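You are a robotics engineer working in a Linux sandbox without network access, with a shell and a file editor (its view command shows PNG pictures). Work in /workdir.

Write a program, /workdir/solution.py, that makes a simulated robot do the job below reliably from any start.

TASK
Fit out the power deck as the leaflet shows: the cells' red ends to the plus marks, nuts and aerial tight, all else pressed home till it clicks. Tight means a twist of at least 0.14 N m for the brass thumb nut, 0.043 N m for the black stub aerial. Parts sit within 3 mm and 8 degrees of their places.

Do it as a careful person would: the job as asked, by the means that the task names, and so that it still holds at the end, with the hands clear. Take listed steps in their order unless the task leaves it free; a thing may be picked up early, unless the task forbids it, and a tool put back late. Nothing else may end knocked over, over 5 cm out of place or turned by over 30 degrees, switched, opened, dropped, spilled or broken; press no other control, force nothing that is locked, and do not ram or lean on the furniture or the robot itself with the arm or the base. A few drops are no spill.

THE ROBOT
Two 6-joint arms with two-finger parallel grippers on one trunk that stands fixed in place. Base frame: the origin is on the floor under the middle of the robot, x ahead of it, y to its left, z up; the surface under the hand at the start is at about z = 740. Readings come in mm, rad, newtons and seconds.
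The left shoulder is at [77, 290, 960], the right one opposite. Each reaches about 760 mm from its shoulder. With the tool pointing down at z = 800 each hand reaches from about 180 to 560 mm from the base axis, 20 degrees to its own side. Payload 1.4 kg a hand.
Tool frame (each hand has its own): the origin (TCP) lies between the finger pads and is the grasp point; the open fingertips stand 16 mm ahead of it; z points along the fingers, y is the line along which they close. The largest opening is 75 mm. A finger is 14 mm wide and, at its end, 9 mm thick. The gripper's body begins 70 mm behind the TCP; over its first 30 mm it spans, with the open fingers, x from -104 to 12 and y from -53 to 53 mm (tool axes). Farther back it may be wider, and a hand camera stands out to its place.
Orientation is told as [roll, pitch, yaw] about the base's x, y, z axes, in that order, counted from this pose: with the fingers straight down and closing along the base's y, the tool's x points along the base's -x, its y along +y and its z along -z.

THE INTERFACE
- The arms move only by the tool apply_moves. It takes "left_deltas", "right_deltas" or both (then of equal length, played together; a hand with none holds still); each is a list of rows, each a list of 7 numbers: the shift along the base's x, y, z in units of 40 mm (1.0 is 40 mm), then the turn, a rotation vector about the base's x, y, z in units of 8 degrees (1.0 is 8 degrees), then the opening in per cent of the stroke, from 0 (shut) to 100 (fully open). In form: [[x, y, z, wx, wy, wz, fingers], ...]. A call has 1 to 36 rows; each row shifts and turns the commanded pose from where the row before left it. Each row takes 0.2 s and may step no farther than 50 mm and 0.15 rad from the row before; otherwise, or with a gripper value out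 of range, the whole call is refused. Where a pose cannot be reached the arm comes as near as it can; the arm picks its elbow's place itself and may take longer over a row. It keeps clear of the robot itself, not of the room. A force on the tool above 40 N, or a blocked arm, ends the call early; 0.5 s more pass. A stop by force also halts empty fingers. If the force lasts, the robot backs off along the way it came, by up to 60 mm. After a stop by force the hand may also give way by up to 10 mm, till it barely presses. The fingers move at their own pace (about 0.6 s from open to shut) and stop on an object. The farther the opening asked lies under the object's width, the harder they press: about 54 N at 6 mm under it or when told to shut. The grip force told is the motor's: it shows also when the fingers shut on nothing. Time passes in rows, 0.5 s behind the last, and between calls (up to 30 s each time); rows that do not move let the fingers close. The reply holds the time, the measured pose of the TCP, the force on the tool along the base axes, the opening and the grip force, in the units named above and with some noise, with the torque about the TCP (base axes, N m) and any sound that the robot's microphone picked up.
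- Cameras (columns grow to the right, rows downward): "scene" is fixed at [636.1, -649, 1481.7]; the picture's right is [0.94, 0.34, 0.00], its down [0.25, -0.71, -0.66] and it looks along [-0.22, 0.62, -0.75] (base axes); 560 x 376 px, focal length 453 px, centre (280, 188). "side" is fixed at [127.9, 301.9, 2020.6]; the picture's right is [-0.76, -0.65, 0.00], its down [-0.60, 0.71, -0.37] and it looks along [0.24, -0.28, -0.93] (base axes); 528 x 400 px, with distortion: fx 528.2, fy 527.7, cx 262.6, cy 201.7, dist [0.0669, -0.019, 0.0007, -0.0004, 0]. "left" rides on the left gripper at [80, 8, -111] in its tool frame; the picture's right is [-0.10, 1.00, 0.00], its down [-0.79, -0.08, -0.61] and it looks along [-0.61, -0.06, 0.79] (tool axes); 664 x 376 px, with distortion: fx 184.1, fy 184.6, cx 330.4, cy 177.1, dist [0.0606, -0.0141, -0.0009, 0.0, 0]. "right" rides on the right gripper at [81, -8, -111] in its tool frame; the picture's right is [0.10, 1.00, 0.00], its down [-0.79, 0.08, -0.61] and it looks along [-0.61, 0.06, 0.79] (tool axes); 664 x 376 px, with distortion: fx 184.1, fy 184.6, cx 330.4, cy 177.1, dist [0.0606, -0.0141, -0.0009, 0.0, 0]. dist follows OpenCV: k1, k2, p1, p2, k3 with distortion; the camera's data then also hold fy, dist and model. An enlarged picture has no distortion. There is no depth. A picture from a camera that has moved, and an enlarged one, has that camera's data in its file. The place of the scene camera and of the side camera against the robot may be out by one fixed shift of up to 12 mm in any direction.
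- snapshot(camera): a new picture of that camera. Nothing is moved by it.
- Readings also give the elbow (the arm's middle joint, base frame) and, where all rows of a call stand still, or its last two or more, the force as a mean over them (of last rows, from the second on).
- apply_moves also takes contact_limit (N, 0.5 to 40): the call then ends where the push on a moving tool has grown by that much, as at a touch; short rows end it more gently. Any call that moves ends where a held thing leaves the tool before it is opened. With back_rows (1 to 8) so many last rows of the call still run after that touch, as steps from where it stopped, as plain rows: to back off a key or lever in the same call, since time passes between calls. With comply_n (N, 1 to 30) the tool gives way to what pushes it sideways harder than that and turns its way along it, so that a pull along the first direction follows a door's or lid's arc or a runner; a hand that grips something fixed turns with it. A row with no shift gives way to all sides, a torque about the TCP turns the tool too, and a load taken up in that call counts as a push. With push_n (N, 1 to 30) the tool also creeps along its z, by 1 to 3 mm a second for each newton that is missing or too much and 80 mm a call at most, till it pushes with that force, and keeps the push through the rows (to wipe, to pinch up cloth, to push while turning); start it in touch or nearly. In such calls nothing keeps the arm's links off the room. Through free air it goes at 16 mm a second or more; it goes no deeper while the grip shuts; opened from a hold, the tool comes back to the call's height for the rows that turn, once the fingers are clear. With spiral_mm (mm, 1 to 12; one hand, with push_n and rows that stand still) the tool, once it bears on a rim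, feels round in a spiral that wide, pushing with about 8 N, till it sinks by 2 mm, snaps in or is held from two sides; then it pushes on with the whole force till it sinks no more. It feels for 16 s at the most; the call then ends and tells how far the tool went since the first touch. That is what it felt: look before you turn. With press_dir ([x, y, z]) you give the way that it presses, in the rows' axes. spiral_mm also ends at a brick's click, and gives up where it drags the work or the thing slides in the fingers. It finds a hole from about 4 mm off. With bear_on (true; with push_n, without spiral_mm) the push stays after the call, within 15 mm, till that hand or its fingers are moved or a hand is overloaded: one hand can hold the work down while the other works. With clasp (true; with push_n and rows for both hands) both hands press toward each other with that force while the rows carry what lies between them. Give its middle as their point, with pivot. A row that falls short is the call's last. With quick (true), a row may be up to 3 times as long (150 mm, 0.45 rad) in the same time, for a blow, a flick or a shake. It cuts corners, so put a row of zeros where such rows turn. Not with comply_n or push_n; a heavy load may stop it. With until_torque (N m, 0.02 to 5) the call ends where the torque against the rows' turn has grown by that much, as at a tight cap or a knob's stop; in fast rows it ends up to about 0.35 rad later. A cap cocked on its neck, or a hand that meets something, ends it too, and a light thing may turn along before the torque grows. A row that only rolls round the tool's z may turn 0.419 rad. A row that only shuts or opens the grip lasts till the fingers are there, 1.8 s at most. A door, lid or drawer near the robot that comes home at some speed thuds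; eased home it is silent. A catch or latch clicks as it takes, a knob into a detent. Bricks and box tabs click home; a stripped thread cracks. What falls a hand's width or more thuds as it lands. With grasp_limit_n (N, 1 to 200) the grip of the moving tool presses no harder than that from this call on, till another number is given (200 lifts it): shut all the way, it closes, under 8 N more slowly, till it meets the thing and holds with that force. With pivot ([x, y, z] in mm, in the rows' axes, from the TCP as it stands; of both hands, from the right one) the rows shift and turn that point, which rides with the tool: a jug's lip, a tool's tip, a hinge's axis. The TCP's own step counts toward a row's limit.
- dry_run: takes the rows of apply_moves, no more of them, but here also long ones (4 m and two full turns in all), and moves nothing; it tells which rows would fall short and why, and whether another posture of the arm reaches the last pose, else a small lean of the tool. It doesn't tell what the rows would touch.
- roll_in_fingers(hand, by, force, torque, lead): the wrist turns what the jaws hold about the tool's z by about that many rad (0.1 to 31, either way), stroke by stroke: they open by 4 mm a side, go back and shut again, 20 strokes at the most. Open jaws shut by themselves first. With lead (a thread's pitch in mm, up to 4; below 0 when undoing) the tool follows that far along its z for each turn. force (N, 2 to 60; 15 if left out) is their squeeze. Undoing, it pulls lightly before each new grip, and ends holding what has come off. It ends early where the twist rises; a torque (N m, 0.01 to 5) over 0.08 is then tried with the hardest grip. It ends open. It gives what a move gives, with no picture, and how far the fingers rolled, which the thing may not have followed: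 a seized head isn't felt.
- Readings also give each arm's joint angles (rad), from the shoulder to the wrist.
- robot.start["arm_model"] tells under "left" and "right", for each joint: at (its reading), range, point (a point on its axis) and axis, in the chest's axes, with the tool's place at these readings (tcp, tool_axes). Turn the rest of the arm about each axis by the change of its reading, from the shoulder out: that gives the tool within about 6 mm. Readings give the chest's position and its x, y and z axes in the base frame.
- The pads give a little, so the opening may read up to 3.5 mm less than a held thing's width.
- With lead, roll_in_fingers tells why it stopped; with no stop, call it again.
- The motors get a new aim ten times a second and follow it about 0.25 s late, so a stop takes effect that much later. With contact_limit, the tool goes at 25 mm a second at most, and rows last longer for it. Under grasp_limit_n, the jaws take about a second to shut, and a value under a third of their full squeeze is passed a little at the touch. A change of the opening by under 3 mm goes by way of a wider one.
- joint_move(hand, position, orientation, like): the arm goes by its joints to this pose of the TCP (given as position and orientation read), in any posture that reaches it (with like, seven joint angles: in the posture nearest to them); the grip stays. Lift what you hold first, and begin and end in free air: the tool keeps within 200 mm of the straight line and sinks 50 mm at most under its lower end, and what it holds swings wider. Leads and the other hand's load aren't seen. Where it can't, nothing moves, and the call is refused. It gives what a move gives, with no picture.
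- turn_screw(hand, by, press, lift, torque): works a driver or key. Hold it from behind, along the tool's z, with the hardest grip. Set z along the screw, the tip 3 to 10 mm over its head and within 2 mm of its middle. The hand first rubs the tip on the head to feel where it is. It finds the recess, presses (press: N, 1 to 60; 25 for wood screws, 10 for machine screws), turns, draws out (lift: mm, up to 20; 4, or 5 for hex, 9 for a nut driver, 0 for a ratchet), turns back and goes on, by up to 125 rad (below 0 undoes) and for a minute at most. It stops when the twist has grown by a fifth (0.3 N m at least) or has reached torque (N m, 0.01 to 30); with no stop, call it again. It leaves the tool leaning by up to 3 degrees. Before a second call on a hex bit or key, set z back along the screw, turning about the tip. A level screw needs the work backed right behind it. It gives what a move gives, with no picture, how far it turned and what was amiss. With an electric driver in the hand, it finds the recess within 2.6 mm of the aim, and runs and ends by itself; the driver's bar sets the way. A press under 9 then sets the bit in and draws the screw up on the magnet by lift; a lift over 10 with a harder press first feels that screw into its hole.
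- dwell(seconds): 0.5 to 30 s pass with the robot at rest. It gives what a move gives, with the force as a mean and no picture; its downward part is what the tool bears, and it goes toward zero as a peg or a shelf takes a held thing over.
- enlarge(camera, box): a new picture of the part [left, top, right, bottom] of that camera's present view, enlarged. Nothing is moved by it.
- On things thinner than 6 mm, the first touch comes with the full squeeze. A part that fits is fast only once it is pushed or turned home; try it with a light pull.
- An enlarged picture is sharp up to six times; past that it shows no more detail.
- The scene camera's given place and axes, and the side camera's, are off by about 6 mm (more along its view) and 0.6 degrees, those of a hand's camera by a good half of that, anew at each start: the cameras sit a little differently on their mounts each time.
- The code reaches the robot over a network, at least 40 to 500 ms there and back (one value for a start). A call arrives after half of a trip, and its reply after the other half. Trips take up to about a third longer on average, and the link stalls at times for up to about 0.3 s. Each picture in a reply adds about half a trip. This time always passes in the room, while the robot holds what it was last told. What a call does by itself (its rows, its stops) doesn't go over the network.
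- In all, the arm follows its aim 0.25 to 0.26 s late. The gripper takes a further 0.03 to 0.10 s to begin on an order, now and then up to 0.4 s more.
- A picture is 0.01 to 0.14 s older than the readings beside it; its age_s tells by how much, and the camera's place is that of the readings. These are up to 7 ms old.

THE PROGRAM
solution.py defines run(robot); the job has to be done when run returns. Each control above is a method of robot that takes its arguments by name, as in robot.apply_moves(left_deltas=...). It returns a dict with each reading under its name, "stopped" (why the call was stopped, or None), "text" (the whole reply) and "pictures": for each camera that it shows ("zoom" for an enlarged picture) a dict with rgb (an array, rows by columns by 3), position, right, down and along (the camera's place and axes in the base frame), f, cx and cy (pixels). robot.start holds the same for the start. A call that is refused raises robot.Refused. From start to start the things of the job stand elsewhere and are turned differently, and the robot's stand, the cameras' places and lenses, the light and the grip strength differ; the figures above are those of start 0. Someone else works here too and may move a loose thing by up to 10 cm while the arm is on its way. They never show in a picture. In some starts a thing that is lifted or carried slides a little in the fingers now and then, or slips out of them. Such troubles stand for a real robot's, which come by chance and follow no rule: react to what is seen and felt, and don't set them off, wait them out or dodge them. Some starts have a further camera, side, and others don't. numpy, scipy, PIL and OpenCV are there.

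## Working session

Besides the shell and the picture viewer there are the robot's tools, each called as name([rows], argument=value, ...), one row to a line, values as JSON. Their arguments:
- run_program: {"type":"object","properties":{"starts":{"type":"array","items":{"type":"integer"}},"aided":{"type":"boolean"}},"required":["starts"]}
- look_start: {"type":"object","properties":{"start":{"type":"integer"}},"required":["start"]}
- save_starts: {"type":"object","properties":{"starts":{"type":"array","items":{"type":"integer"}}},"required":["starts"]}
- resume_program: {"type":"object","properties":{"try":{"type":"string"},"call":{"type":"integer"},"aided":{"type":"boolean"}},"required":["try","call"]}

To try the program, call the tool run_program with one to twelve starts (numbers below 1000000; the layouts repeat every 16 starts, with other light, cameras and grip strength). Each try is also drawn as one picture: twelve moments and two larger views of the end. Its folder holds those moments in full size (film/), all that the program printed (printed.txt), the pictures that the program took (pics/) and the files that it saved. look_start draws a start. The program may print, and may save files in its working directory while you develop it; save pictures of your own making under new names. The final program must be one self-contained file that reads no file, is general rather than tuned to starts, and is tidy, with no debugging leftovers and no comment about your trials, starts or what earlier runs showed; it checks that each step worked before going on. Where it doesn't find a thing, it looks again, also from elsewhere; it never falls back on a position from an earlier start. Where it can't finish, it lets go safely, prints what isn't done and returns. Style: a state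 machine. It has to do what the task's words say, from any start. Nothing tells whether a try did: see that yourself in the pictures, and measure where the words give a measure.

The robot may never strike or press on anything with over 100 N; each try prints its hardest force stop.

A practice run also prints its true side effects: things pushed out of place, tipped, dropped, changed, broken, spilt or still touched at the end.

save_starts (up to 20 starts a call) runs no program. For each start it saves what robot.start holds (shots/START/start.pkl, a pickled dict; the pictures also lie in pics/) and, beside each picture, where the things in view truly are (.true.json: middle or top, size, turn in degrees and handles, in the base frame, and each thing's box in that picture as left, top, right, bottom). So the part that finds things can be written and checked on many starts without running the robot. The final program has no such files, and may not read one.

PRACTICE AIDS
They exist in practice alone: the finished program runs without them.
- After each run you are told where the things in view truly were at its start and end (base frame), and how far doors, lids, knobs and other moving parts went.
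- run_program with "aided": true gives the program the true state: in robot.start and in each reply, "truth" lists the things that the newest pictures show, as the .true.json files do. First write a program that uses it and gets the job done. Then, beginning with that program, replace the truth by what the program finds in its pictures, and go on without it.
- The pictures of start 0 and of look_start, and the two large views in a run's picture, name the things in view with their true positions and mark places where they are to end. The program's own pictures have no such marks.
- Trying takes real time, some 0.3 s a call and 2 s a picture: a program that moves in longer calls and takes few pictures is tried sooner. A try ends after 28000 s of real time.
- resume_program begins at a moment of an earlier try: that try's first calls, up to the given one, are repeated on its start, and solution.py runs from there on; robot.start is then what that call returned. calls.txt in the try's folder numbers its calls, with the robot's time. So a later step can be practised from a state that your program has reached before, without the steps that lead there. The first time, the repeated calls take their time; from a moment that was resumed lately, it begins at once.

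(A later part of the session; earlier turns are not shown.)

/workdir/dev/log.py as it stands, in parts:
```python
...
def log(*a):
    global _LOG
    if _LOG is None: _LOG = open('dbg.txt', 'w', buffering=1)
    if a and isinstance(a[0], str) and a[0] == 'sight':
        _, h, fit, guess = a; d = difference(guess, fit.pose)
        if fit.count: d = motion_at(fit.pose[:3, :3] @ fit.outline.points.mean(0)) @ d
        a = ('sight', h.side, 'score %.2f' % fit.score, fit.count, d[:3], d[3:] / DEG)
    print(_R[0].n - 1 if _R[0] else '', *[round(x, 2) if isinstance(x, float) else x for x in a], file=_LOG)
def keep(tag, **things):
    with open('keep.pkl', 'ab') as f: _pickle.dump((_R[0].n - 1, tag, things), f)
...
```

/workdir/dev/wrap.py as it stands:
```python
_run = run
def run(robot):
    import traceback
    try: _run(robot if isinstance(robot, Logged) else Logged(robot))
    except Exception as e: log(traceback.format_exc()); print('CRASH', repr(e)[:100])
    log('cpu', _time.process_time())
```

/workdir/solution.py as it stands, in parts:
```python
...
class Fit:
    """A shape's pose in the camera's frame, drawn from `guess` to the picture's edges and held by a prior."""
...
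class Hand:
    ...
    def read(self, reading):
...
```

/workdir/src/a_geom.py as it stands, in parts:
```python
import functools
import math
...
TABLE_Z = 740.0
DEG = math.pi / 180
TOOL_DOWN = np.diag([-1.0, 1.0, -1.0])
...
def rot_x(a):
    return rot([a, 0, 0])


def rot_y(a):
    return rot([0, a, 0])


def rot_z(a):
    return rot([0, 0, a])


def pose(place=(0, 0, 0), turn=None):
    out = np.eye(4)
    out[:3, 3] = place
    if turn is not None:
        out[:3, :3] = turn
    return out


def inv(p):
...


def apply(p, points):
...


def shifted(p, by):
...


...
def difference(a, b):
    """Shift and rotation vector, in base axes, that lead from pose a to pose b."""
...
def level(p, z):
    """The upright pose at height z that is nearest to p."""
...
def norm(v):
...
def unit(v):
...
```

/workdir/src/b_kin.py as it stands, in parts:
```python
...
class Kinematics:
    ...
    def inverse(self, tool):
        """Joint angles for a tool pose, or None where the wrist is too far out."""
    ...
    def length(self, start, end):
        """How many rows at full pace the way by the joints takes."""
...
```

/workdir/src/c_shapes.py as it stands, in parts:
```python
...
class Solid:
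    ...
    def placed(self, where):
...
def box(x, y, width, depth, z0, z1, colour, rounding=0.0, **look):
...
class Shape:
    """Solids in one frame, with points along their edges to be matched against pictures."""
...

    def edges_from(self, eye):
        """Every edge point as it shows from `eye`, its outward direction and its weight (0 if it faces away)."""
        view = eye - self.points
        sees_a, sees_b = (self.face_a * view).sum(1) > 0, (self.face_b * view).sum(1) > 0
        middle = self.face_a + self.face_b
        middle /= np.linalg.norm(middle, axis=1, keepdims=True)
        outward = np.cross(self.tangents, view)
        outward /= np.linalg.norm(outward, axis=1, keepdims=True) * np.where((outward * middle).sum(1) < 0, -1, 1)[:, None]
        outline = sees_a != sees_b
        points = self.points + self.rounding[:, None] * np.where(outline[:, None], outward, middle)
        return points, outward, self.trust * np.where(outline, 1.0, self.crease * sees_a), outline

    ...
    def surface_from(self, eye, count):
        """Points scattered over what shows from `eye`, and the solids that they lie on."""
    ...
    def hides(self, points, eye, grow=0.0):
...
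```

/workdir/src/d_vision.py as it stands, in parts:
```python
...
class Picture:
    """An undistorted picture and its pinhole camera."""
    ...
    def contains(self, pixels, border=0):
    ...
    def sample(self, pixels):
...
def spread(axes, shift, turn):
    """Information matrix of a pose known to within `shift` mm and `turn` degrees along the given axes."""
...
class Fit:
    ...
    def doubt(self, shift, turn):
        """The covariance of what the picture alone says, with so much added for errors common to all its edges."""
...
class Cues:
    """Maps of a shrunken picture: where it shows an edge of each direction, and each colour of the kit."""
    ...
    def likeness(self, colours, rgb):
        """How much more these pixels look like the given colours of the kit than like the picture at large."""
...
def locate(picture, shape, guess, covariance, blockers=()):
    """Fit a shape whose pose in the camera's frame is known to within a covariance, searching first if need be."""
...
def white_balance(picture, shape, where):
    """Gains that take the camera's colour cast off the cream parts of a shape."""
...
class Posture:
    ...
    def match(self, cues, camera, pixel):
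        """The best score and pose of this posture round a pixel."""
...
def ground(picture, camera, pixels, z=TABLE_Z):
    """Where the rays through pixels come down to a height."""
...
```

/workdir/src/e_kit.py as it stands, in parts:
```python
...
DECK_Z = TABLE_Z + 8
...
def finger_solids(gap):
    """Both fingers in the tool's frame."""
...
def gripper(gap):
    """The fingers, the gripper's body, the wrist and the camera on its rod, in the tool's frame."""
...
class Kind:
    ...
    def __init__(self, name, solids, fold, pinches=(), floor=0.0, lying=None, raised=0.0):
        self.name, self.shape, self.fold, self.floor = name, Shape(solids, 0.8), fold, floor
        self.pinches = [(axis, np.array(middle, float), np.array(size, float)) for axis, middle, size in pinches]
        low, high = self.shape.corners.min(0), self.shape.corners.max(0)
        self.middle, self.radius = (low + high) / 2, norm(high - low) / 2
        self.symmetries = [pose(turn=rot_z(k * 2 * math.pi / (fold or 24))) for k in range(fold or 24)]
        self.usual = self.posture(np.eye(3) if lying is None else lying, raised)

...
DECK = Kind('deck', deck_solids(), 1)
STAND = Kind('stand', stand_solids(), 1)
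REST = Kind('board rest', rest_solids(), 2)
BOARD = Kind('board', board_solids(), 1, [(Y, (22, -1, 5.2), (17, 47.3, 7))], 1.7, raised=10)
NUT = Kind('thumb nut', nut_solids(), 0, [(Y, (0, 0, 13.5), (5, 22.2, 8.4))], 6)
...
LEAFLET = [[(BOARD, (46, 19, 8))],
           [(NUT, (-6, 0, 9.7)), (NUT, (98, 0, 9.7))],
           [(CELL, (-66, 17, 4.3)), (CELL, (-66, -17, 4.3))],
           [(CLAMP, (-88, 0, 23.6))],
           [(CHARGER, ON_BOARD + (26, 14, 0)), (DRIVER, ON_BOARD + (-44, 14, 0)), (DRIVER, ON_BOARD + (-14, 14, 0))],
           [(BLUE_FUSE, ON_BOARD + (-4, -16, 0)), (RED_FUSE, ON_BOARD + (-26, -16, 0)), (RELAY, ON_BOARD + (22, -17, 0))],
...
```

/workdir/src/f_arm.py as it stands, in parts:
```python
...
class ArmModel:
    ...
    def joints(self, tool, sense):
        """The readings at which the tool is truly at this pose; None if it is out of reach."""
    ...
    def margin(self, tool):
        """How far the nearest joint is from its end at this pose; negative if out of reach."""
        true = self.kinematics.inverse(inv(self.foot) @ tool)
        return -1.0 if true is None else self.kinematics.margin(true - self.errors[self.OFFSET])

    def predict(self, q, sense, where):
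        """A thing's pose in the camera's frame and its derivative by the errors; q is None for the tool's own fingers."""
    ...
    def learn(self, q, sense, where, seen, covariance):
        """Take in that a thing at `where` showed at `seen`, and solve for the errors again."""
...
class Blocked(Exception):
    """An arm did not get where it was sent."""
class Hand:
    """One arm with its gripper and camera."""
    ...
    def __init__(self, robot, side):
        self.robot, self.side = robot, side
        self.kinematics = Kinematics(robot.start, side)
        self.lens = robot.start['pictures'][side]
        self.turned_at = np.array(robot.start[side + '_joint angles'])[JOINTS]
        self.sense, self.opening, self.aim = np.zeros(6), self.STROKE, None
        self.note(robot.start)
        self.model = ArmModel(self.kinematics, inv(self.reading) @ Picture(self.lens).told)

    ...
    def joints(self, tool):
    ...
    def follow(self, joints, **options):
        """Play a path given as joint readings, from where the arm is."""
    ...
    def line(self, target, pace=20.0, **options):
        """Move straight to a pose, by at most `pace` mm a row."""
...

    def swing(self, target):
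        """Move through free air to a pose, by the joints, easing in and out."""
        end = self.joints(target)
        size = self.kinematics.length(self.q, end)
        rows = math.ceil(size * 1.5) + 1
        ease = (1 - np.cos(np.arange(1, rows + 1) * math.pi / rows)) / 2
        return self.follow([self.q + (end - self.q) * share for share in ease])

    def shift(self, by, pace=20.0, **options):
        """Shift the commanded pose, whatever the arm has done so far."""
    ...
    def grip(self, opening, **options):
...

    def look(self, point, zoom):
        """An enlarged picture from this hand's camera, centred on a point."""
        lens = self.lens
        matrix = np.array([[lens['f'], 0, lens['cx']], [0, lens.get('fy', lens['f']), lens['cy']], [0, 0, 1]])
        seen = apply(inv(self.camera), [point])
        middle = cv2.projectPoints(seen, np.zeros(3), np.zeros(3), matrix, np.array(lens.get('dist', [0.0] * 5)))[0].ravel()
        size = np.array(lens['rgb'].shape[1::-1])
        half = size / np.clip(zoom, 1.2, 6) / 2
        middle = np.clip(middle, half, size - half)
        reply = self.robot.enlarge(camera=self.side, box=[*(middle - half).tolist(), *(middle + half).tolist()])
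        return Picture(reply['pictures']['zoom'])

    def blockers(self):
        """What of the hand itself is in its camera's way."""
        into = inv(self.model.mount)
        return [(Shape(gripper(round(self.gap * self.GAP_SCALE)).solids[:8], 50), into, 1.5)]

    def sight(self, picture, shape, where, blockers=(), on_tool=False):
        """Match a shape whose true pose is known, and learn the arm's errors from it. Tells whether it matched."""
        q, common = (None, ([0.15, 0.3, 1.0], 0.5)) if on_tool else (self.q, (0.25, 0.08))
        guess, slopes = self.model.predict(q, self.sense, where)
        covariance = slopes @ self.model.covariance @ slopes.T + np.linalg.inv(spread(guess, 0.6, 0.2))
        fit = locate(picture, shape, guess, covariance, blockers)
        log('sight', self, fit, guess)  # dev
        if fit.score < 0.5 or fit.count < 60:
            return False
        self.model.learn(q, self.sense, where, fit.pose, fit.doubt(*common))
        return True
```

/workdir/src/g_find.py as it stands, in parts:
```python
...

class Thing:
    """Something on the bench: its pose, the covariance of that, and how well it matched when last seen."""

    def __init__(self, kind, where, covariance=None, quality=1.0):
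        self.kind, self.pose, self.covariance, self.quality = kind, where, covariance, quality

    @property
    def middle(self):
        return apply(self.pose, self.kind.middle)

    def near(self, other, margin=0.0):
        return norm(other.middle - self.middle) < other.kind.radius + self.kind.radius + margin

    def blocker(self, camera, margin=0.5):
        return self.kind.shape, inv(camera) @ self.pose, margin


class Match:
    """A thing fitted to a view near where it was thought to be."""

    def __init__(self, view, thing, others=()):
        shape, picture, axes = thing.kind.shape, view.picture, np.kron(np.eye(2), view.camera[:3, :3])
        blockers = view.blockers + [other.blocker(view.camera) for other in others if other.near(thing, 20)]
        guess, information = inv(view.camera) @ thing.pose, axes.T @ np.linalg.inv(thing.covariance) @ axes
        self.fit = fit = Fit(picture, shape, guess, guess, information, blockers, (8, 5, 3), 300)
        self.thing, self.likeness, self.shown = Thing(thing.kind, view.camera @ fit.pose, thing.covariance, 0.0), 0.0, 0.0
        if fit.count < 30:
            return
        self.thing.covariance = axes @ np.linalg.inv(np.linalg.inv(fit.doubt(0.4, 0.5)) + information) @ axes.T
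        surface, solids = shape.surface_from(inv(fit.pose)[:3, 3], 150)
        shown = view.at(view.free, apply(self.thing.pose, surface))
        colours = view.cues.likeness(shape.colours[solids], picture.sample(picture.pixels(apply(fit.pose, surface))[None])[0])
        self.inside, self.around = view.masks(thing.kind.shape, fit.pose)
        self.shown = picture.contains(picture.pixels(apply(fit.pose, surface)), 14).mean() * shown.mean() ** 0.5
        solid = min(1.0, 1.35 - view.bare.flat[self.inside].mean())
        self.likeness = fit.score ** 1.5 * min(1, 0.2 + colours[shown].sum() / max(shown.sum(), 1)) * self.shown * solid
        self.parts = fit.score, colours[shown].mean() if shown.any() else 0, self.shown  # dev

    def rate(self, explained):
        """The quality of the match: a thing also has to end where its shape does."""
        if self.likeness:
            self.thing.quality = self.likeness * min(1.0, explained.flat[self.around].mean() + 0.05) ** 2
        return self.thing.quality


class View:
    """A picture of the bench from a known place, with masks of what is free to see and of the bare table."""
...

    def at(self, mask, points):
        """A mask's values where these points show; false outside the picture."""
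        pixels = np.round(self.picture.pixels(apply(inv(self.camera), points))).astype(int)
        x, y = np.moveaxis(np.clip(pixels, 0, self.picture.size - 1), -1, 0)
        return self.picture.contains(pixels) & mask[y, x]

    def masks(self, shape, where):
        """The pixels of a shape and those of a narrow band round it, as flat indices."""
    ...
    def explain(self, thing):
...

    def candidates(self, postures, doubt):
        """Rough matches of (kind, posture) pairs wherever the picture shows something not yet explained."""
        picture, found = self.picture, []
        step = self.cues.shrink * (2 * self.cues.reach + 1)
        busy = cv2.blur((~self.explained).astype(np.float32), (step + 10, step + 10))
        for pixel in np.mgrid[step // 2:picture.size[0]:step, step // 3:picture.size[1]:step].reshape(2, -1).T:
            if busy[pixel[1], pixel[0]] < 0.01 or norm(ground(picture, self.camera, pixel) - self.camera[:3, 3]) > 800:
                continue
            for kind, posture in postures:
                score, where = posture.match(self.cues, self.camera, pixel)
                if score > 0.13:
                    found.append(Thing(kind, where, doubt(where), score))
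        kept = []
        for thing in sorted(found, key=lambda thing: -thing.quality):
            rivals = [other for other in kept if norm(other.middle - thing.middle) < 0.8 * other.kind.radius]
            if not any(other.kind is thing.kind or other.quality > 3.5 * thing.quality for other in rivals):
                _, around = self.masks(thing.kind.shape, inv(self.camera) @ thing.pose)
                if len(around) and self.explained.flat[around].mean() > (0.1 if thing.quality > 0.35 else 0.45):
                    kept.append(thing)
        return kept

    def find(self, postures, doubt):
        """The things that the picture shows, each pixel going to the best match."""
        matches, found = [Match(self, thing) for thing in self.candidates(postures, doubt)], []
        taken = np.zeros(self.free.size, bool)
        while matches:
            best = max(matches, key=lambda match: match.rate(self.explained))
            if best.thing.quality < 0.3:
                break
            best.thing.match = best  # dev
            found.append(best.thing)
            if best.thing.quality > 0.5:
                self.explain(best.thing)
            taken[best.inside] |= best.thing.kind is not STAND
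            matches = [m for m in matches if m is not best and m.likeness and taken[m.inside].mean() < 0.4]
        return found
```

```bash
cd /workdir && python3 - <<'E'
import re
def sub(f,a,b,c=1):
    s=open(f).read(); assert a in s,(f,a); open(f,'w').write(s.replace(a,b,c))
# shapes: obstacle cloud
sub('src/c_shapes.py','''    def edges_from(self, eye):''','''    @functools.cached_property
    def cloud(self):
        """Points all over the shape, for keeping clear of it."""
        size = np.ptp(self.corners, axis=0)
        top, _ = self.surface_from(self.corners.mean(0) + [0, 0, 2000], int(size[0] * size[1] / 14))
        return np.vstack([(self.points + self.rounding[:, None] * (self.face_a + self.face_b) / 2)[::2], top])

    def edges_from(self, eye):''')
s=open('src/f_arm.py').read()
s=s.replace('''        """How far the nearest joint is from its end at this pose; negative if out of reach."""
        true = self.kinematics.inverse(inv(self.foot) @ tool)
        return -1.0 if true is None else self.kinematics.margin(true - self.errors[self.OFFSET])
''','''        """How far the nearest joint is from its end at this pose; negative if out of reach or too near the trunk."""
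        tool = inv(self.foot) @ tool
        true = self.kinematics.inverse(tool)
        if true is None:
            return -1.0
        x, y, z = apply(tool, gripper(20).corners).T
        foot = np.abs(self.kinematics.foot)
        if ((x < foot[0] + 105) & (z < 885) & (np.abs(y) < 420)).any() or np.hypot(x - foot[0], np.abs(y) - foot[1]).min() < 70:
            return -1.0
        return self.kinematics.margin(true - self.errors[self.OFFSET])
''')
s=s.replace('''        self.sense, self.opening, self.aim = np.zeros(6), self.STROKE, None
''','''        self.sense, self.opening, self.balance, self.held = np.zeros(6), self.STROKE, np.ones(3), None
''')
s=s.replace('''    def swing(self, target):
        """Move through free air to a pose, by the joints, easing in and out."""
        end = self.joints(target)
        size = self.kinematics.length(self.q, end)
        rows = math.ceil(size * 1.5) + 1
        ease = (1 - np.cos(np.arange(1, rows + 1) * math.pi / rows)) / 2
        return self.follow([self.q + (end - self.q) * share for share in ease])
''','''    def path(self, targets):
        """Joint readings, row by row, that lead through these poses and ease in and out at each."""
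        path = [self.q]
        for target in targets:
            start, end = path[-1], self.joints(target)
            rows = math.ceil(self.kinematics.length(start, end) * 1.5) + 1
            path += [start + (end - start) * (1 - math.cos((i + 1) * math.pi / rows)) / 2 for i in range(rows)]
        return path[1:]

    def swing(self, *targets):
        """Move through free air, by the joints."""
        reply = self.follow(self.path(targets))
        miss = difference(self.tool, targets[-1])
        if reply['stopped'] or norm(miss[:3]) > 12 or norm(miss[3:]) > 5 * DEG:
            raise Blocked(reply['stopped'] or 'the arm fell short')

    @property
    def home(self):
        """A pose out of the way of the work and of the other arm."""
        side = np.sign(self.kinematics.foot[1])
        return self.model.foot @ pose(self.kinematics.foot + [165, side * 130, 1000], rot_z(side * 0.5) @ TOOL_DOWN)
''')
s=s.replace("return Picture(reply['pictures']['zoom'])","return Picture(reply['pictures']['zoom'], self.balance)")
s=s.replace('''    def look(self, point, zoom):
        """An enlarged picture from this hand's camera, centred on a point."""''','''    def look(self, point, width):
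        """An enlarged picture from this hand's camera, centred on a point and about so many mm wide there."""''')
s=s.replace("half = size / np.clip(zoom, 1.2, 6) / 2","half = size / np.clip(size[0] / lens['f'] * norm(seen) / width, 1.2, 6) / 2")
s=s.replace('''        return [(Shape(gripper(round(self.gap * self.GAP_SCALE)).solids[:8], 50), into, 1.5)]
''','''        return [(Shape(gripper(round(self.gap * self.GAP_SCALE)).solids[:8], 50), into, 1.5)]

    def bulk(self):
        """The shape of the hand with what it holds, in the tool's frame."""
        shape = gripper(round(max(self.gap, self.opening)))
        return Shape(shape.solids + [self.held.kind.bounds.placed(self.held.pose)], 50) if self.held else shape
''')
s=s.replace("if fit.score < 0.5 or fit.count < 60:","if fit.score < 0.5 or fit.count < (60 if on_tool else 150):")
open('src/f_arm.py','w').write(s)
sub('src/e_kit.py','''        self.symmetries =''','''        self.bounds = box(*self.middle[:2], *(high - low)[:2], low[2], high[2], GREY)
        self.symmetries =''')
sub('src/e_kit.py',"[(Y, (22, -1, 5.2), (17, 47.3, 7))], 1.7","[(Y, (22, -1, 5.2), (17, 47.3, 7)), (X, (-29, 14, 5.2), (45.7, 21, 7))], 1.7")
s=open('src/g_find.py').read()
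a=s.index('class Match:'); b=s.index('    def rate(')
s=s[:a]+'''class Match:
    """A thing fitted to a view near where it was thought to be; with `search`, anywhere that its covariance allows."""

    def __init__(self, view, thing, others=(), search=False):
        shape, picture, axes = thing.kind.shape, view.picture, np.kron(np.eye(2), view.camera[:3, :3])
        blockers = view.blockers + [other.blocker(view.camera) for other in others if other.near(thing, 20)]
        guess, covariance = inv(view.camera) @ thing.pose, axes.T @ thing.covariance @ axes
        information = np.linalg.inv(covariance)
        self.fit = fit = (locate(picture, shape, guess, covariance, blockers) if search else
                          Fit(picture, shape, guess, guess, information, blockers, (8, 5, 3), 300))
        self.thing = Thing(thing.kind, view.camera @ fit.pose, thing.covariance, 0.0)
        self.agreement = self.likeness = 0.0
        if fit.count < 30:
            return
        self.thing.covariance = axes @ np.linalg.inv(np.linalg.inv(fit.doubt(0.4, 0.5)) + information) @ axes.T
        surface, solids = shape.surface_from(inv(fit.pose)[:3, 3], 150)
        pixels, shown = picture.pixels(apply(fit.pose, surface)), view.at(view.free, apply(self.thing.pose, surface))
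        colours = view.cues.likeness(shape.colours[solids], picture.sample(pixels[None])[0])
        self.agreement = fit.score ** 1.5 * min(1, 0.2 + colours[shown].sum() / max(shown.sum(), 1))
        self.inside, self.around = view.masks(shape, fit.pose)
        if len(self.around):
            solid = min(1.0, 1.35 - view.bare.flat[self.inside].mean())
            self.likeness = self.agreement * picture.contains(pixels, 14).mean() * shown.mean() ** 0.5 * solid

'''+s[b:]
s=s.replace("            best.thing.match = best  # dev\n","")
s=s.replace('''    def blocker(self''','''    def lowest(self):
        return min(apply(self.pose, solid.rings)[..., 2].min() - solid.rounding for solid in self.kind.shape.solids)

    def blocker(self''')
s=s.replace("def candidates(self, postures, doubt):","def candidates(self, postures):").replace("Thing(kind, where, doubt(where), score)","Thing(kind, where, ON_TABLE, score)")
s=s.replace("def find(self, postures, doubt):","def find(self, postures):").replace("self.candidates(postures, doubt)","self.candidates(postures)")
s=s.replace('''class Thing:''','''SURE = 0.55
ON_TABLE = np.linalg.inv(spread(np.eye(4), [4, 4, 3], [2.5, 2.5, 8]))


class Thing:''').replace("covariance=None, quality","covariance=ON_TABLE, quality")
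open('src/g_find.py','w').write(s)
E
cat > src/h_bench.py <<'E'


# ---------------------------------------------------------------------------
# What is known of the bench
# ---------------------------------------------------------------------------

class Obstacles:
    """Points on the things that are known, and on top of whatever may stand where the table was not seen."""

    def __init__(self, known, unknown):
        self.clouds = known, unknown

    def clearance(self, shape, where, within=16):
        """How far a shape keeps from the known and from the unknown."""
        corners, into, distances = apply(where, shape.corners), inv(where), []
        for cloud in self.clouds:
            cloud = cloud[cloud[:, 2] > corners[:, 2].min() - within]
            cloud = cloud[((cloud > corners.min(0) - within) & (cloud < corners.max(0) + within)).all(1)]
            distances.append(shape.distance(apply(into, cloud)).min(initial=within) if len(cloud) else within)
        return np.array(distances)


class Bench:
    """The deck with what is fitted to it, the loose things round it, and a map of how high all else may stand."""

    STEP = 5.0

    def __init__(self, deck):
        self.deck, self.assembly, self.fitted, self.things = deck, DECK.shape, [], []
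        x, y = np.mgrid[-620:620:self.STEP, -360:620:self.STEP]
        self.places = apply(deck, np.stack([x, y, np.full_like(x, TABLE_Z - DECK_Z)], -1))
        self.ceiling = np.where(y > 200, 400.0, np.where(np.abs(x) > 330, 120.0, 70.0))
        self.seen = (np.abs(x) < 136) & (np.abs(y) < 62)
        self.ceiling[self.seen] = 0

    def set_fitted(self, fitted):
        """Note what now sits on the deck, as things in the deck's frame."""
        self.fitted = fitted
        self.assembly = Shape(DECK.shape.solids + [s.placed(part.pose) for part in fitted for s in part.kind.shape.solids])

    def loose_count(self, kind):
        wanted = sum(other is kind for step in LEAFLET for other, _ in step)
        return (wanted or 1) - sum(part.kind is kind for part in self.fitted)

    def loose(self, kind):
        """The best sightings of a kind, as many as there can be."""
        return sorted((t for t in self.things if t.kind is kind), key=lambda t: -t.quality)[:self.loose_count(kind)]

    def obstacles(self, without=None):
        known = [apply(self.deck, self.assembly.cloud)]
        known += [apply(t.pose, t.kind.shape.cloud) for t in self.things if t is not without]
        unknown = ndimage.binary_opening(self.ceiling > 0, np.ones((3, 3)))
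        heights = np.minimum(self.ceiling, 2.5 * self.STEP * ndimage.distance_transform_edt(unknown))
        sparse = (np.indices(heights.shape) % 2 == 0).all(0)
        tops = (self.places + heights[..., None] * [0, 0, 1])[unknown & (sparse | (heights < 60))]
        return Obstacles(np.vstack(known), tops)

    def view(self, hand, point, width, deck_hides=True):
        """A picture from a hand's camera, placed by the deck if enough of that shows."""
        picture, blockers = hand.look(point, width), hand.blockers()
        held = [hand.held.blocker(hand.model.mount, 3)] if hand.held else []
        sighted = hand.sight(picture, self.assembly, self.deck, blockers + held)
        if deck_hides:
            blockers += held + [(self.assembly, inv(hand.camera) @ self.deck, 1.0)]
        return View(picture, hand.camera, self.deck, blockers), sighted

    def observe(self, hand, point, postures):
        """Look at the bench round a point, and bring the list of things and the map up to date."""
        view, _ = self.view(hand, point, 430)
        for thing in self.loose(STAND):
            if thing.quality > SURE:
                view.explain(thing)
                postures = [(kind, posture) for kind, posture in postures if kind is not STAND]
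        found, sought = view.find(postures), {kind for kind, _ in postures}
        for old in list(self.things):
            twins = [new for new in found if new.kind is old.kind and norm(new.middle - old.middle) < 8 + 0.5 * old.kind.radius]
            points = apply(old.pose, old.kind.shape.cloud[::8])
            in_full = view.at(view.free, points, 20).mean() > 0.9
            if twins and not in_full and twins[0].quality < old.quality:
                found.remove(twins[0])
            elif twins or view.at(view.bare, points).mean() > 0.6 or (in_full and old.kind in sought):
                self.things.remove(old)
        self.things += found
        for thing in self.things:
            if thing.kind is BOARD:
                view.explain(Thing(REST, shifted(thing.pose, [0, 0, -10])))
        clear = view.explained & view.free
        for height in (0, 10, 25, 50, 90, 150):
            self.ceiling = np.where(view.at(clear, self.places + [0, 0, height]), np.minimum(self.ceiling, height), self.ceiling)
        self.seen |= view.at(view.free, self.places, 30)
        log('observe', hand.side, apply(inv(self.deck), point), [(t.kind.name, round(t.quality, 2)) for t in found])  # dev
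E
python3 - <<'E'
s=open('/workdir/src/g_find.py').read()
s=s.replace("def at(self, mask, points):","def at(self, mask, points, border=0):").replace("return self.picture.contains(pixels) & mask[y, x]","return self.picture.contains(pixels, border) & mask[y, x]")
open('/workdir/src/g_find.py','w').write(s)
E
cat > src/i_move.py <<'E'


# ---------------------------------------------------------------------------
# Getting about: safe ways for a hand, and good places to look from
# ---------------------------------------------------------------------------

def lifted(hand, tool, rise, pull):
    """A pose raised and drawn in toward the arm's foot."""
    outward = np.r_[(tool[:3, 3] - hand.model.foot[:3, :3] @ hand.kinematics.foot)[:2], 0]
    return shifted(tool, [0, 0, rise] - unit(outward) * np.clip(norm(outward) - 330, 0, pull))


def room_at(hand, obstacles, shape, tool):
    """How far a hand keeps from everything, the table included."""
    return min(*obstacles.clearance(shape, tool), apply(tool, shape.corners)[:, 2].min() - TABLE_Z)


def route(hand, obstacles, target):
    """The poses by way of which a hand best gets to a target."""
    start, shape, ways = hand.tool, hand.bulk(), []
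    rooms = [room_at(hand, obstacles, shape, tool) for tool in (start, target)]
    for rise, pull, by_home in ((0, 0, 0), (45, 0, 0), (90, 0, 0), (60, 60, 0), (130, 130, 0), (60, 0, 1), (110, 110, 1)):
        ends = [lifted(hand, tool, max(0, min(rise, TABLE_Z + 90 + rise - tool[2, 3])), pull) for tool in (start, target)]
        way = [tool for tool, near in zip(ends, (start, target)) if norm(tool - near) > 5 and hand.model.margin(tool) > 0]
        way[len(way) // 2:len(way) // 2] = [hand.home] * by_home
        shortfall = 0.0
        for q in hand.path(way + [target]):
            tool = hand.model.tool(q, hand.sense)
            away = [norm(difference(tool, end) * [1, 1, 1, 100, 100, 100]) for end in (start, target)]
            wanted = min(15, *(room + 0.3 * distance - 1 for room, distance in zip(rooms, away)))
            shortfall += max(0, wanted - room_at(hand, obstacles, shape, tool)) + 20 * (hand.model.margin(tool) < 0 < min(away) - 30)
        ways.append((shortfall, way + [target]))
        if shortfall == 0:
            break
    log('route', hand.side, [round(s) for s, _ in ways])  # dev
    return min(ways, key=lambda way: way[0])[1]


def viewpoint(hand, obstacles, point, slant=0.0):
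    """The tool's pose for a good look down at a point, and a measure of how coarse that look is."""
    foot, mount, options = hand.kinematics.foot, hand.model.mount, []
    for back, side, height in itertools.product((-60, 0, 60, 120, 200, 300, 400), (0, -130, 130), (290, 370, 460)):
        outward = unit(np.r_[(point - foot)[:2], 0])
        eye = point - outward * back + np.cross([0, 0, side], outward) + [0, 0, height]
        facing = rot_z(math.atan2(*(eye - foot)[1::-1]))
        sight = (point - eye) @ facing
        tilt = np.clip(math.atan2(sight[0], -sight[2]) - 12 * DEG, -25 * DEG, 50 * DEG)
        turn = facing @ rot_y(-tilt) @ rot_z(slant) @ TOOL_DOWN
        if -10 * DEG < math.atan2(-(sight @ facing.T @ turn)[0], (sight @ facing.T @ turn)[2]) < 24 * DEG:
            options.append((norm(sight) ** 2 / height - 1.2 * slant * side, pose(eye - turn @ mount[:3, 3], turn)))
    for coarseness, tool in sorted(options, key=lambda option: option[0]):
        if hand.model.margin(tool) > 0.08 and room_at(hand, obstacles, gripper(12), tool) > 15:
            return coarseness, tool
    return math.inf, None


def calibration_poses(hand, bench):
    """Safe and varied poses of the tool from which its camera has the deck in view."""
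    chance, obstacles, poses = np.random.default_rng(0), bench.obstacles(), []
    corners = apply(bench.deck, [(x, y, 0) for x in (-90, 90) for y in (-40, 40)])
    body = hand.blockers()[0][0]
    for _ in range(6000):
        azimuth, radius, height, tilt, lean, roll = chance.uniform([-1.6, 200, 830, -0.2, -0.45, -1.8], [1.6, 560, 990, 0.8, 0.45, 1.8])
        tool = pose(hand.kinematics.foot, rot_z(azimuth)) @ pose([radius, 0, height], rot_y(-tilt) @ rot_x(lean) @ rot_z(roll) @ TOOL_DOWN)
        camera = tool @ hand.model.mount
        seen = apply(inv(camera), corners)
        eye = apply(inv(bench.deck), camera[:3, 3])
        if ((np.abs(seen[:, :2]) < seen[:, 2:] * [1.2, 0.8]).all() and norm(eye[:2]) < 1.2 * eye[2] and norm(eye) < 520
                and not body.hides(apply(inv(tool), corners), hand.model.mount[:3, 3], 4).any()
                and hand.model.margin(tool) > 0.15 and room_at(hand, obstacles, gripper(12), shifted(tool, [0, 0, -15])) > 15):
            poses.append(tool)
            if len(poses) == 120:
                break
    return poses


def information_gain(hand, deck, tool):
    """How much a sighting of the deck from this pose would tell of the arm's errors."""
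    seen, slopes = hand.model.predict(hand.joints(tool), np.zeros(6), deck)
    far = norm(seen[:3, 3]) / 300
    weight = spread(seen, [0.5 * far, 0.5 * far, 0.8 * far], [0.35 * far, 0.25 * far, 0.15 * far])
    return np.linalg.slogdet(np.eye(6) + weight @ slopes @ hand.model.covariance @ slopes.T)[1]
E
sed -i 's/^import functools$/import functools\nimport itertools/' src/a_geom.py
cat > src/k_job.py <<'E'


# ---------------------------------------------------------------------------
# The job, as a state machine: each state is a method that returns the next
# ---------------------------------------------------------------------------

class Job:

    def __init__(self, robot):
        self.robot, self.bench = robot, None
        self.hands = [Hand(robot, side) for side in ('left', 'right')]
        self.postures = [(kind, kind.usual) for kind in (*KINDS, STAND)]

    def travel(self, hand, target):
        """Bring a hand to a pose by a safe way, once the other is out of the way."""
        for other in self.hands:
            if other is not hand and norm(other.tool[:3, 3] - other.home[:3, 3]) > 40:
                other.swing(*route(other, self.bench.obstacles(), other.home))
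        hand.swing(*route(hand, self.bench.obstacles(), target))

    def look_at(self, point, slant=0.0):
        """Observe the bench round a point with the hand that sees it best. Tells whether there was a place to look from."""
        obstacles = self.bench.obstacles()
        options = [(*viewpoint(hand, obstacles, point, slant), hand) for hand in self.hands if len(hand.model.sightings) > 4]
        _, tool, hand = min(options, key=lambda option: option[0] + 60 * (norm(option[2].tool - option[2].home) < 40))
        if tool is None:
            return False
        hand.opening = 12
        self.travel(hand, tool)
        self.bench.observe(hand, point, [(kind, posture) for kind, posture in self.postures if self.bench.loose_count(kind)])
        return True

    def spot_deck(self, hand):
        """Search what a hand's camera shows for the deck; its pose, or None."""
        picture, rough = hand.look(apply(hand.tool, [-45, 0, 220]), 950), []
        cues = Cues(picture, 3, 10, hand.blockers())
        for pixel in np.mgrid[30:picture.size[0]:60, 30:picture.size[1]:60].reshape(2, -1).T:
            place = ground(picture, hand.camera, pixel)
            if place[0] > 200 and min(norm((place - other.kinematics.foot)[:2]) for other in self.hands) < 540:
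                rough.append(DECK.usual.match(cues, hand.camera, pixel))
        for score, where in sorted(rough, key=lambda match: -match[0])[:2]:
            if score:
                picture = hand.look(where[:3, 3], 500)
                guesses = [inv(hand.camera) @ where @ pose(turn=rot_z(flip)) for flip in (0, math.pi)]
                fits = [locate(picture, DECK.shape, guess, np.linalg.inv(spread(guess, 15, [3, 3, 5])), hand.blockers())
                        for guess in guesses]
                worse, fit = sorted(fits, key=lambda fit: fit.score)
                log('deck', hand.side, worse.score, fit.score, fit.count)  # dev
                if fit.score > max(0.62, worse.score + 0.08) and fit.count > 300:
                    deck = level(hand.camera @ fit.pose, DECK_Z)
                    hand.model.learn(hand.q, hand.sense, deck, fit.pose, fit.doubt(0.25, 0.08))
                    return deck
        return None

    # ----- states that get to know the bench -----

    def find_deck(self):
        for azimuth in (None, 0.6, 0.0, -0.6, 1.0):
            for hand in sorted(self.hands, key=lambda hand: abs(hand.tool[1, 3])):
                if azimuth is not None:
                    facing = pose(hand.kinematics.foot, rot_z(-azimuth * np.sign(hand.kinematics.foot[1])))
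                    hand.swing(facing @ pose([290, 0, 990], TOOL_DOWN))
                deck = self.spot_deck(hand)
                if deck is not None:
                    self.bench = Bench(deck)
                    return self.calibrate
                if azimuth is not None:
                    hand.swing(hand.home)
        return self.give_up('the deck was not found')

    def calibrate(self):
        bench = self.bench
        for hand in self.hands:
            for opening in (45, 12):
                hand.grip(opening)
                fingers = finger_solids(hand.gap * hand.GAP_SCALE)
                hand.sight(hand.look(hand.tool[:3, 3], 80), Shape(fingers[:2] + fingers[3:5], 0.7), np.eye(4), on_tool=True)
            poses = calibration_poses(hand, bench)
            for _ in range(min(len(poses), 14)):
                gains = [information_gain(hand, bench.deck, tool) - 0.002 * norm((tool - hand.tool)[:3, 3]) for tool in poses]
                self.travel(hand, poses.pop(int(np.argmax(gains))))
                picture = hand.look(bench.deck[:3, 3], 340)
                if hand.sight(picture, bench.assembly, bench.deck, hand.blockers()):
                    hand.balance = hand.balance * white_balance(picture, DECK.shape, inv(hand.camera) @ bench.deck) ** 0.6
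                if len(hand.model.sightings) >= 10:
                    break
            log('errors', hand.side, len(poses), hand.balance, hand.model.errors / np.where(hand.model.SPREAD > 1, 1, DEG))  # dev
        if all(len(hand.model.sightings) <= 4 for hand in self.hands):
            return self.give_up('the cameras could not be set by the deck')
        return self.survey

    def survey(self):
        """Look over the bench, outward from the deck, till every part is found or all within reach is seen."""
        bench = self.bench
        distance = np.linalg.norm(bench.places - bench.deck[:3, 3], axis=2)
        reach = np.min([np.linalg.norm((bench.places - hand.kinematics.foot)[..., :2], axis=2) for hand in self.hands], 0)
        wanted = ndimage.binary_opening(~bench.seen & (distance < 500) & (reach < 680) & (bench.places[..., 0] > 180), np.ones((3, 3)))
        if not wanted.any() or all(sum(t.quality > SURE for t in bench.loose(kind)) == bench.loose_count(kind) for kind in KINDS):
            return self.choose
        worth = ndimage.uniform_filter(wanted * np.exp(-distance / 120), (61, 31), mode='constant')
        best = np.unravel_index(worth.argmax(), worth.shape)
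        self.look_at(bench.places[best])
        if (bench.seen & wanted).sum() < 100:
            bench.seen[max(best[0] - 30, 0):best[0] + 31, max(best[1] - 15, 0):best[1] + 16] = True
        return self.survey

    def give_up(self, why):
        print('not done:', why)
E
cat >> src/e_kit.py <<'E'
KINDS = list(dict.fromkeys(kind for step in LEAFLET for kind, _ in step))
E
cat > dev/t1.py <<'E'
def run(robot):
    job=Job(robot); job.choose=None; st=job.find_deck
    while st: st=st()
    b=job.bench; keep('bench',ceiling=b.ceiling,seen=b.seen,deck=b.deck,things=[(t.kind.name,t.pose,t.quality) for t in b.things],errors=[h.model.errors for h in job.hands])
    log('t',job.hands[0].reply['t'])
    # fingertip probes
    for h in job.hands:
        f=h.kinematics.foot
        def T(x,y,z,yaw=0,tilt=0): return b.deck@pose([x,y,z],rot_z(yaw)@rot_y(tilt)@TOOL_DOWN)
        yaw=max((0,math.pi/2,math.pi,-math.pi/2),key=lambda a:h.model.margin(T(20,20,40,a)))
        if h.model.margin(T(20,20,40,yaw))<0.1: continue
        h.opening=0
        for tilt in (0,0.6,-0.6):
            t=T(20,20,45,yaw,tilt)
            if h.model.margin(t)<0.1: continue
            job.travel(h,t); h.line(shifted(t,[0,0,-20]),pace=8); b.view(h,apply(b.deck,[20,20,0]),150)
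            r=h.shift([0,0,-16],pace=1.5,contact_limit=3)
            fs=np.vstack([s.rings.reshape(-1,3) for s in finger_solids(0)])
            log('touch',h.side,tilt,'lowest',apply(inv(b.deck)@h.tool,fs)[:,2].min(),h.force,r['stopped'])
            h.shift([0,0,25])
        # outer side of a finger against a post (face at X=-80.3, Y=-39.7)
        yaw=max((math.pi/2,-math.pi/2),key=lambda a:h.model.margin(T(-60,-42,40,a)))
        if h.model.margin(T(-70,-42,40,yaw))<0.1: continue
        for depth in (2.5,8,16):
            t=T(-64,-41,23.6+16-depth,yaw)
            job.travel(h,shifted(t,[0,0,35])); h.line(t,pace=6); b.view(h,apply(b.deck,[-60,-30,10]),150)
            r=h.shift(b.deck[:3,0]*-20,pace=1.5,contact_limit=3); p=apply(inv(b.deck),h.tool[:3,3])
            log('side',h.side,'depth',23.6+16-p[2],'thick',p[0]+80.3-h.gap/2,h.force,h.gap,r['stopped'])
            h.shift(b.deck[:3,0]*8); h.shift([0,0,30])
E
dev/mk.sh dev/t1.py dev/wrap.py
```

```text
1531 solution.py
```

run_program(starts=[16,25])

```text
start 16: the program ran to its end; ended at 306 s after 119 calls; force stops 0; side effects: none; picture: runs/015_start16/film.png
truly, at the start (base frame, mm): green main board middle [574.0, 109.0, 755.0], turned -115.0 degrees; brass thumb nut middle [280.0, 40.0, 749.0], turned 147.0 degrees; brass thumb nut middle [630.0, -28.0, 749.0], turned -55.0 degrees; teal round cell middle [340.0, 194.0, 749.0], turned -130.0 degrees; teal round cell middle [302.0, 99.0, 749.0], turned 29.0 degrees; orange cell clamp middle [425.0, -345.0, 745.0], turned -14.0 degrees; finned motor driver middle [478.0, -135.0, 750.0], turned 5.0 degrees; finned motor driver middle [474.0, -82.0, 750.0], turned 122.0 degrees; green charger module middle [400.0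, -246.0, 748.0], turned -98.0 degrees; red fuse middle [289.0, -14.0, 743.0], turned 155.0 degrees; blue fuse middle [360.0, -195.0, 745.0], turned 90.0 degrees; black relay middle [551.0, -357.0, 752.0], turned -170.0 degrees; grey radio receiver middle [454.0, 120.0, 750.0], turned 119.0 degrees; black stub aerial middle [625.0, -290.0, 771.0], turned 174.0 degrees; yellow arming link middle [283.0, -142.0, 756.0], turned -74.0 degrees; black mudguard middle [325.0, -455.0, 750.0], turned -88.0 degrees
truly, at the end (base frame, mm): green main board middle [574.0, 109.0, 755.0], turned -115.0 degrees; brass thumb nut middle [280.0, 40.0, 749.0], turned 147.0 degrees; brass thumb nut middle [630.0, -28.0, 749.0], turned -55.0 degrees; teal round cell middle [340.0, 194.0, 749.0], turned -130.0 degrees; teal round cell middle [302.0, 99.0, 749.0], turned 29.0 degrees; orange cell clamp middle [425.0, -345.0, 745.0], turned -14.0 degrees; finned motor driver middle [478.0, -135.0, 750.0], turned 5.0 degrees; finned motor driver middle [474.0, -82.0, 750.0], turned 122.0 degrees; green charger module middle [400.0, -246.0, 748.0], turned -98.0 degrees; red fuse middle [289.0, -14.0, 743.0], turned 155.0 degrees; blue fuse middle [360.0, -195.0, 745.0], turned 90.0 degrees; black relay middle [551.0, -357.0, 752.0], turned -170.0 degrees; grey radio receiver middle [454.0, 120.0, 750.0], turned 119.0 degrees; black stub aerial middle [625.0, -290.0, 771.0], turned 174.0 degrees; yellow arming link middle [283.0, -142.0, 756.0], turned -74.0 degrees; cream power deck middle [380.0, -60.0, 761.0], turned -90.0 degrees

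start 25: the program ran to its end; ended at 395 s after 130 calls; force stops 0; side effects: none; picture: runs/015_start25/film.png
truly, at the start (base frame, mm): green main board middle [597.0, 48.0, 755.0], turned -100.0 degrees; brass thumb nut middle [474.0, -140.0, 749.0], turned 84.0 degrees; brass thumb nut middle [289.0, -116.0, 749.0], turned 176.0 degrees; teal round cell middle [613.0, -240.0, 749.0], turned 163.0 degrees; teal round cell middle [497.0, -263.0, 749.0], turned -166.0 degrees; orange cell clamp middle [618.0, -380.0, 745.0], turned 175.0 degrees; finned motor driver middle [350.0, -331.0, 750.0], turned -83.0 degrees; finned motor driver middle [286.0, -220.0, 750.0], turned -59.0 degrees; green charger module middle [635.0, -169.0, 748.0], turned 24.0 degrees; red fuse middle [525.0, -426.0, 743.0], turned 139.0 degrees; blue fuse middle [369.0, 105.0, 743.0], turned 83.0 degrees; black relay middle [468.0, -191.0, 752.0], turned -33.0 degrees; grey radio receiver middle [457.0, 124.0, 750.0], turned -69.0 degrees; black stub aerial middle [531.0, -319.0, 771.0], turned 156.0 degrees; yellow arming link middle [275.0, -293.0, 756.0], turned 107.0 degrees; cream power deck middle [380.0, -110.0, 761.0], turned -90.0 degrees
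truly, at the end (base frame, mm): green main board middle [597.0, 48.0, 755.0], turned -100.0 degrees; brass thumb nut middle [474.0, -140.0, 749.0], turned 84.0 degrees; brass thumb nut middle [289.0, -116.0, 749.0], turned 176.0 degrees; teal round cell middle [613.0, -240.0, 749.0], turned 163.0 degrees; teal round cell middle [497.0, -263.0, 749.0], turned -166.0 degrees; orange cell clamp middle [618.0, -380.0, 745.0], turned 175.0 degrees; finned motor driver middle [350.0, -331.0, 750.0], turned -83.0 degrees; finned motor driver middle [286.0, -220.0, 750.0], turned -59.0 degrees; green charger module middle [635.0, -169.0, 748.0], turned 24.0 degrees; red fuse middle [525.0, -426.0, 743.0], turned 139.0 degrees; blue fuse middle [369.0, 105.0, 743.0], turned 83.0 degrees; black relay middle [468.0, -191.0, 752.0], turned -33.0 degrees; grey radio receiver middle [457.0, 124.0, 750.0], turned -69.0 degrees; black stub aerial middle [531.0, -319.0, 771.0], turned 156.0 degrees; yellow arming link middle [275.0, -293.0, 756.0], turned 107.0 degrees; cream power deck middle [380.0, -110.0, 761.0], turned -90.0 degrees
```

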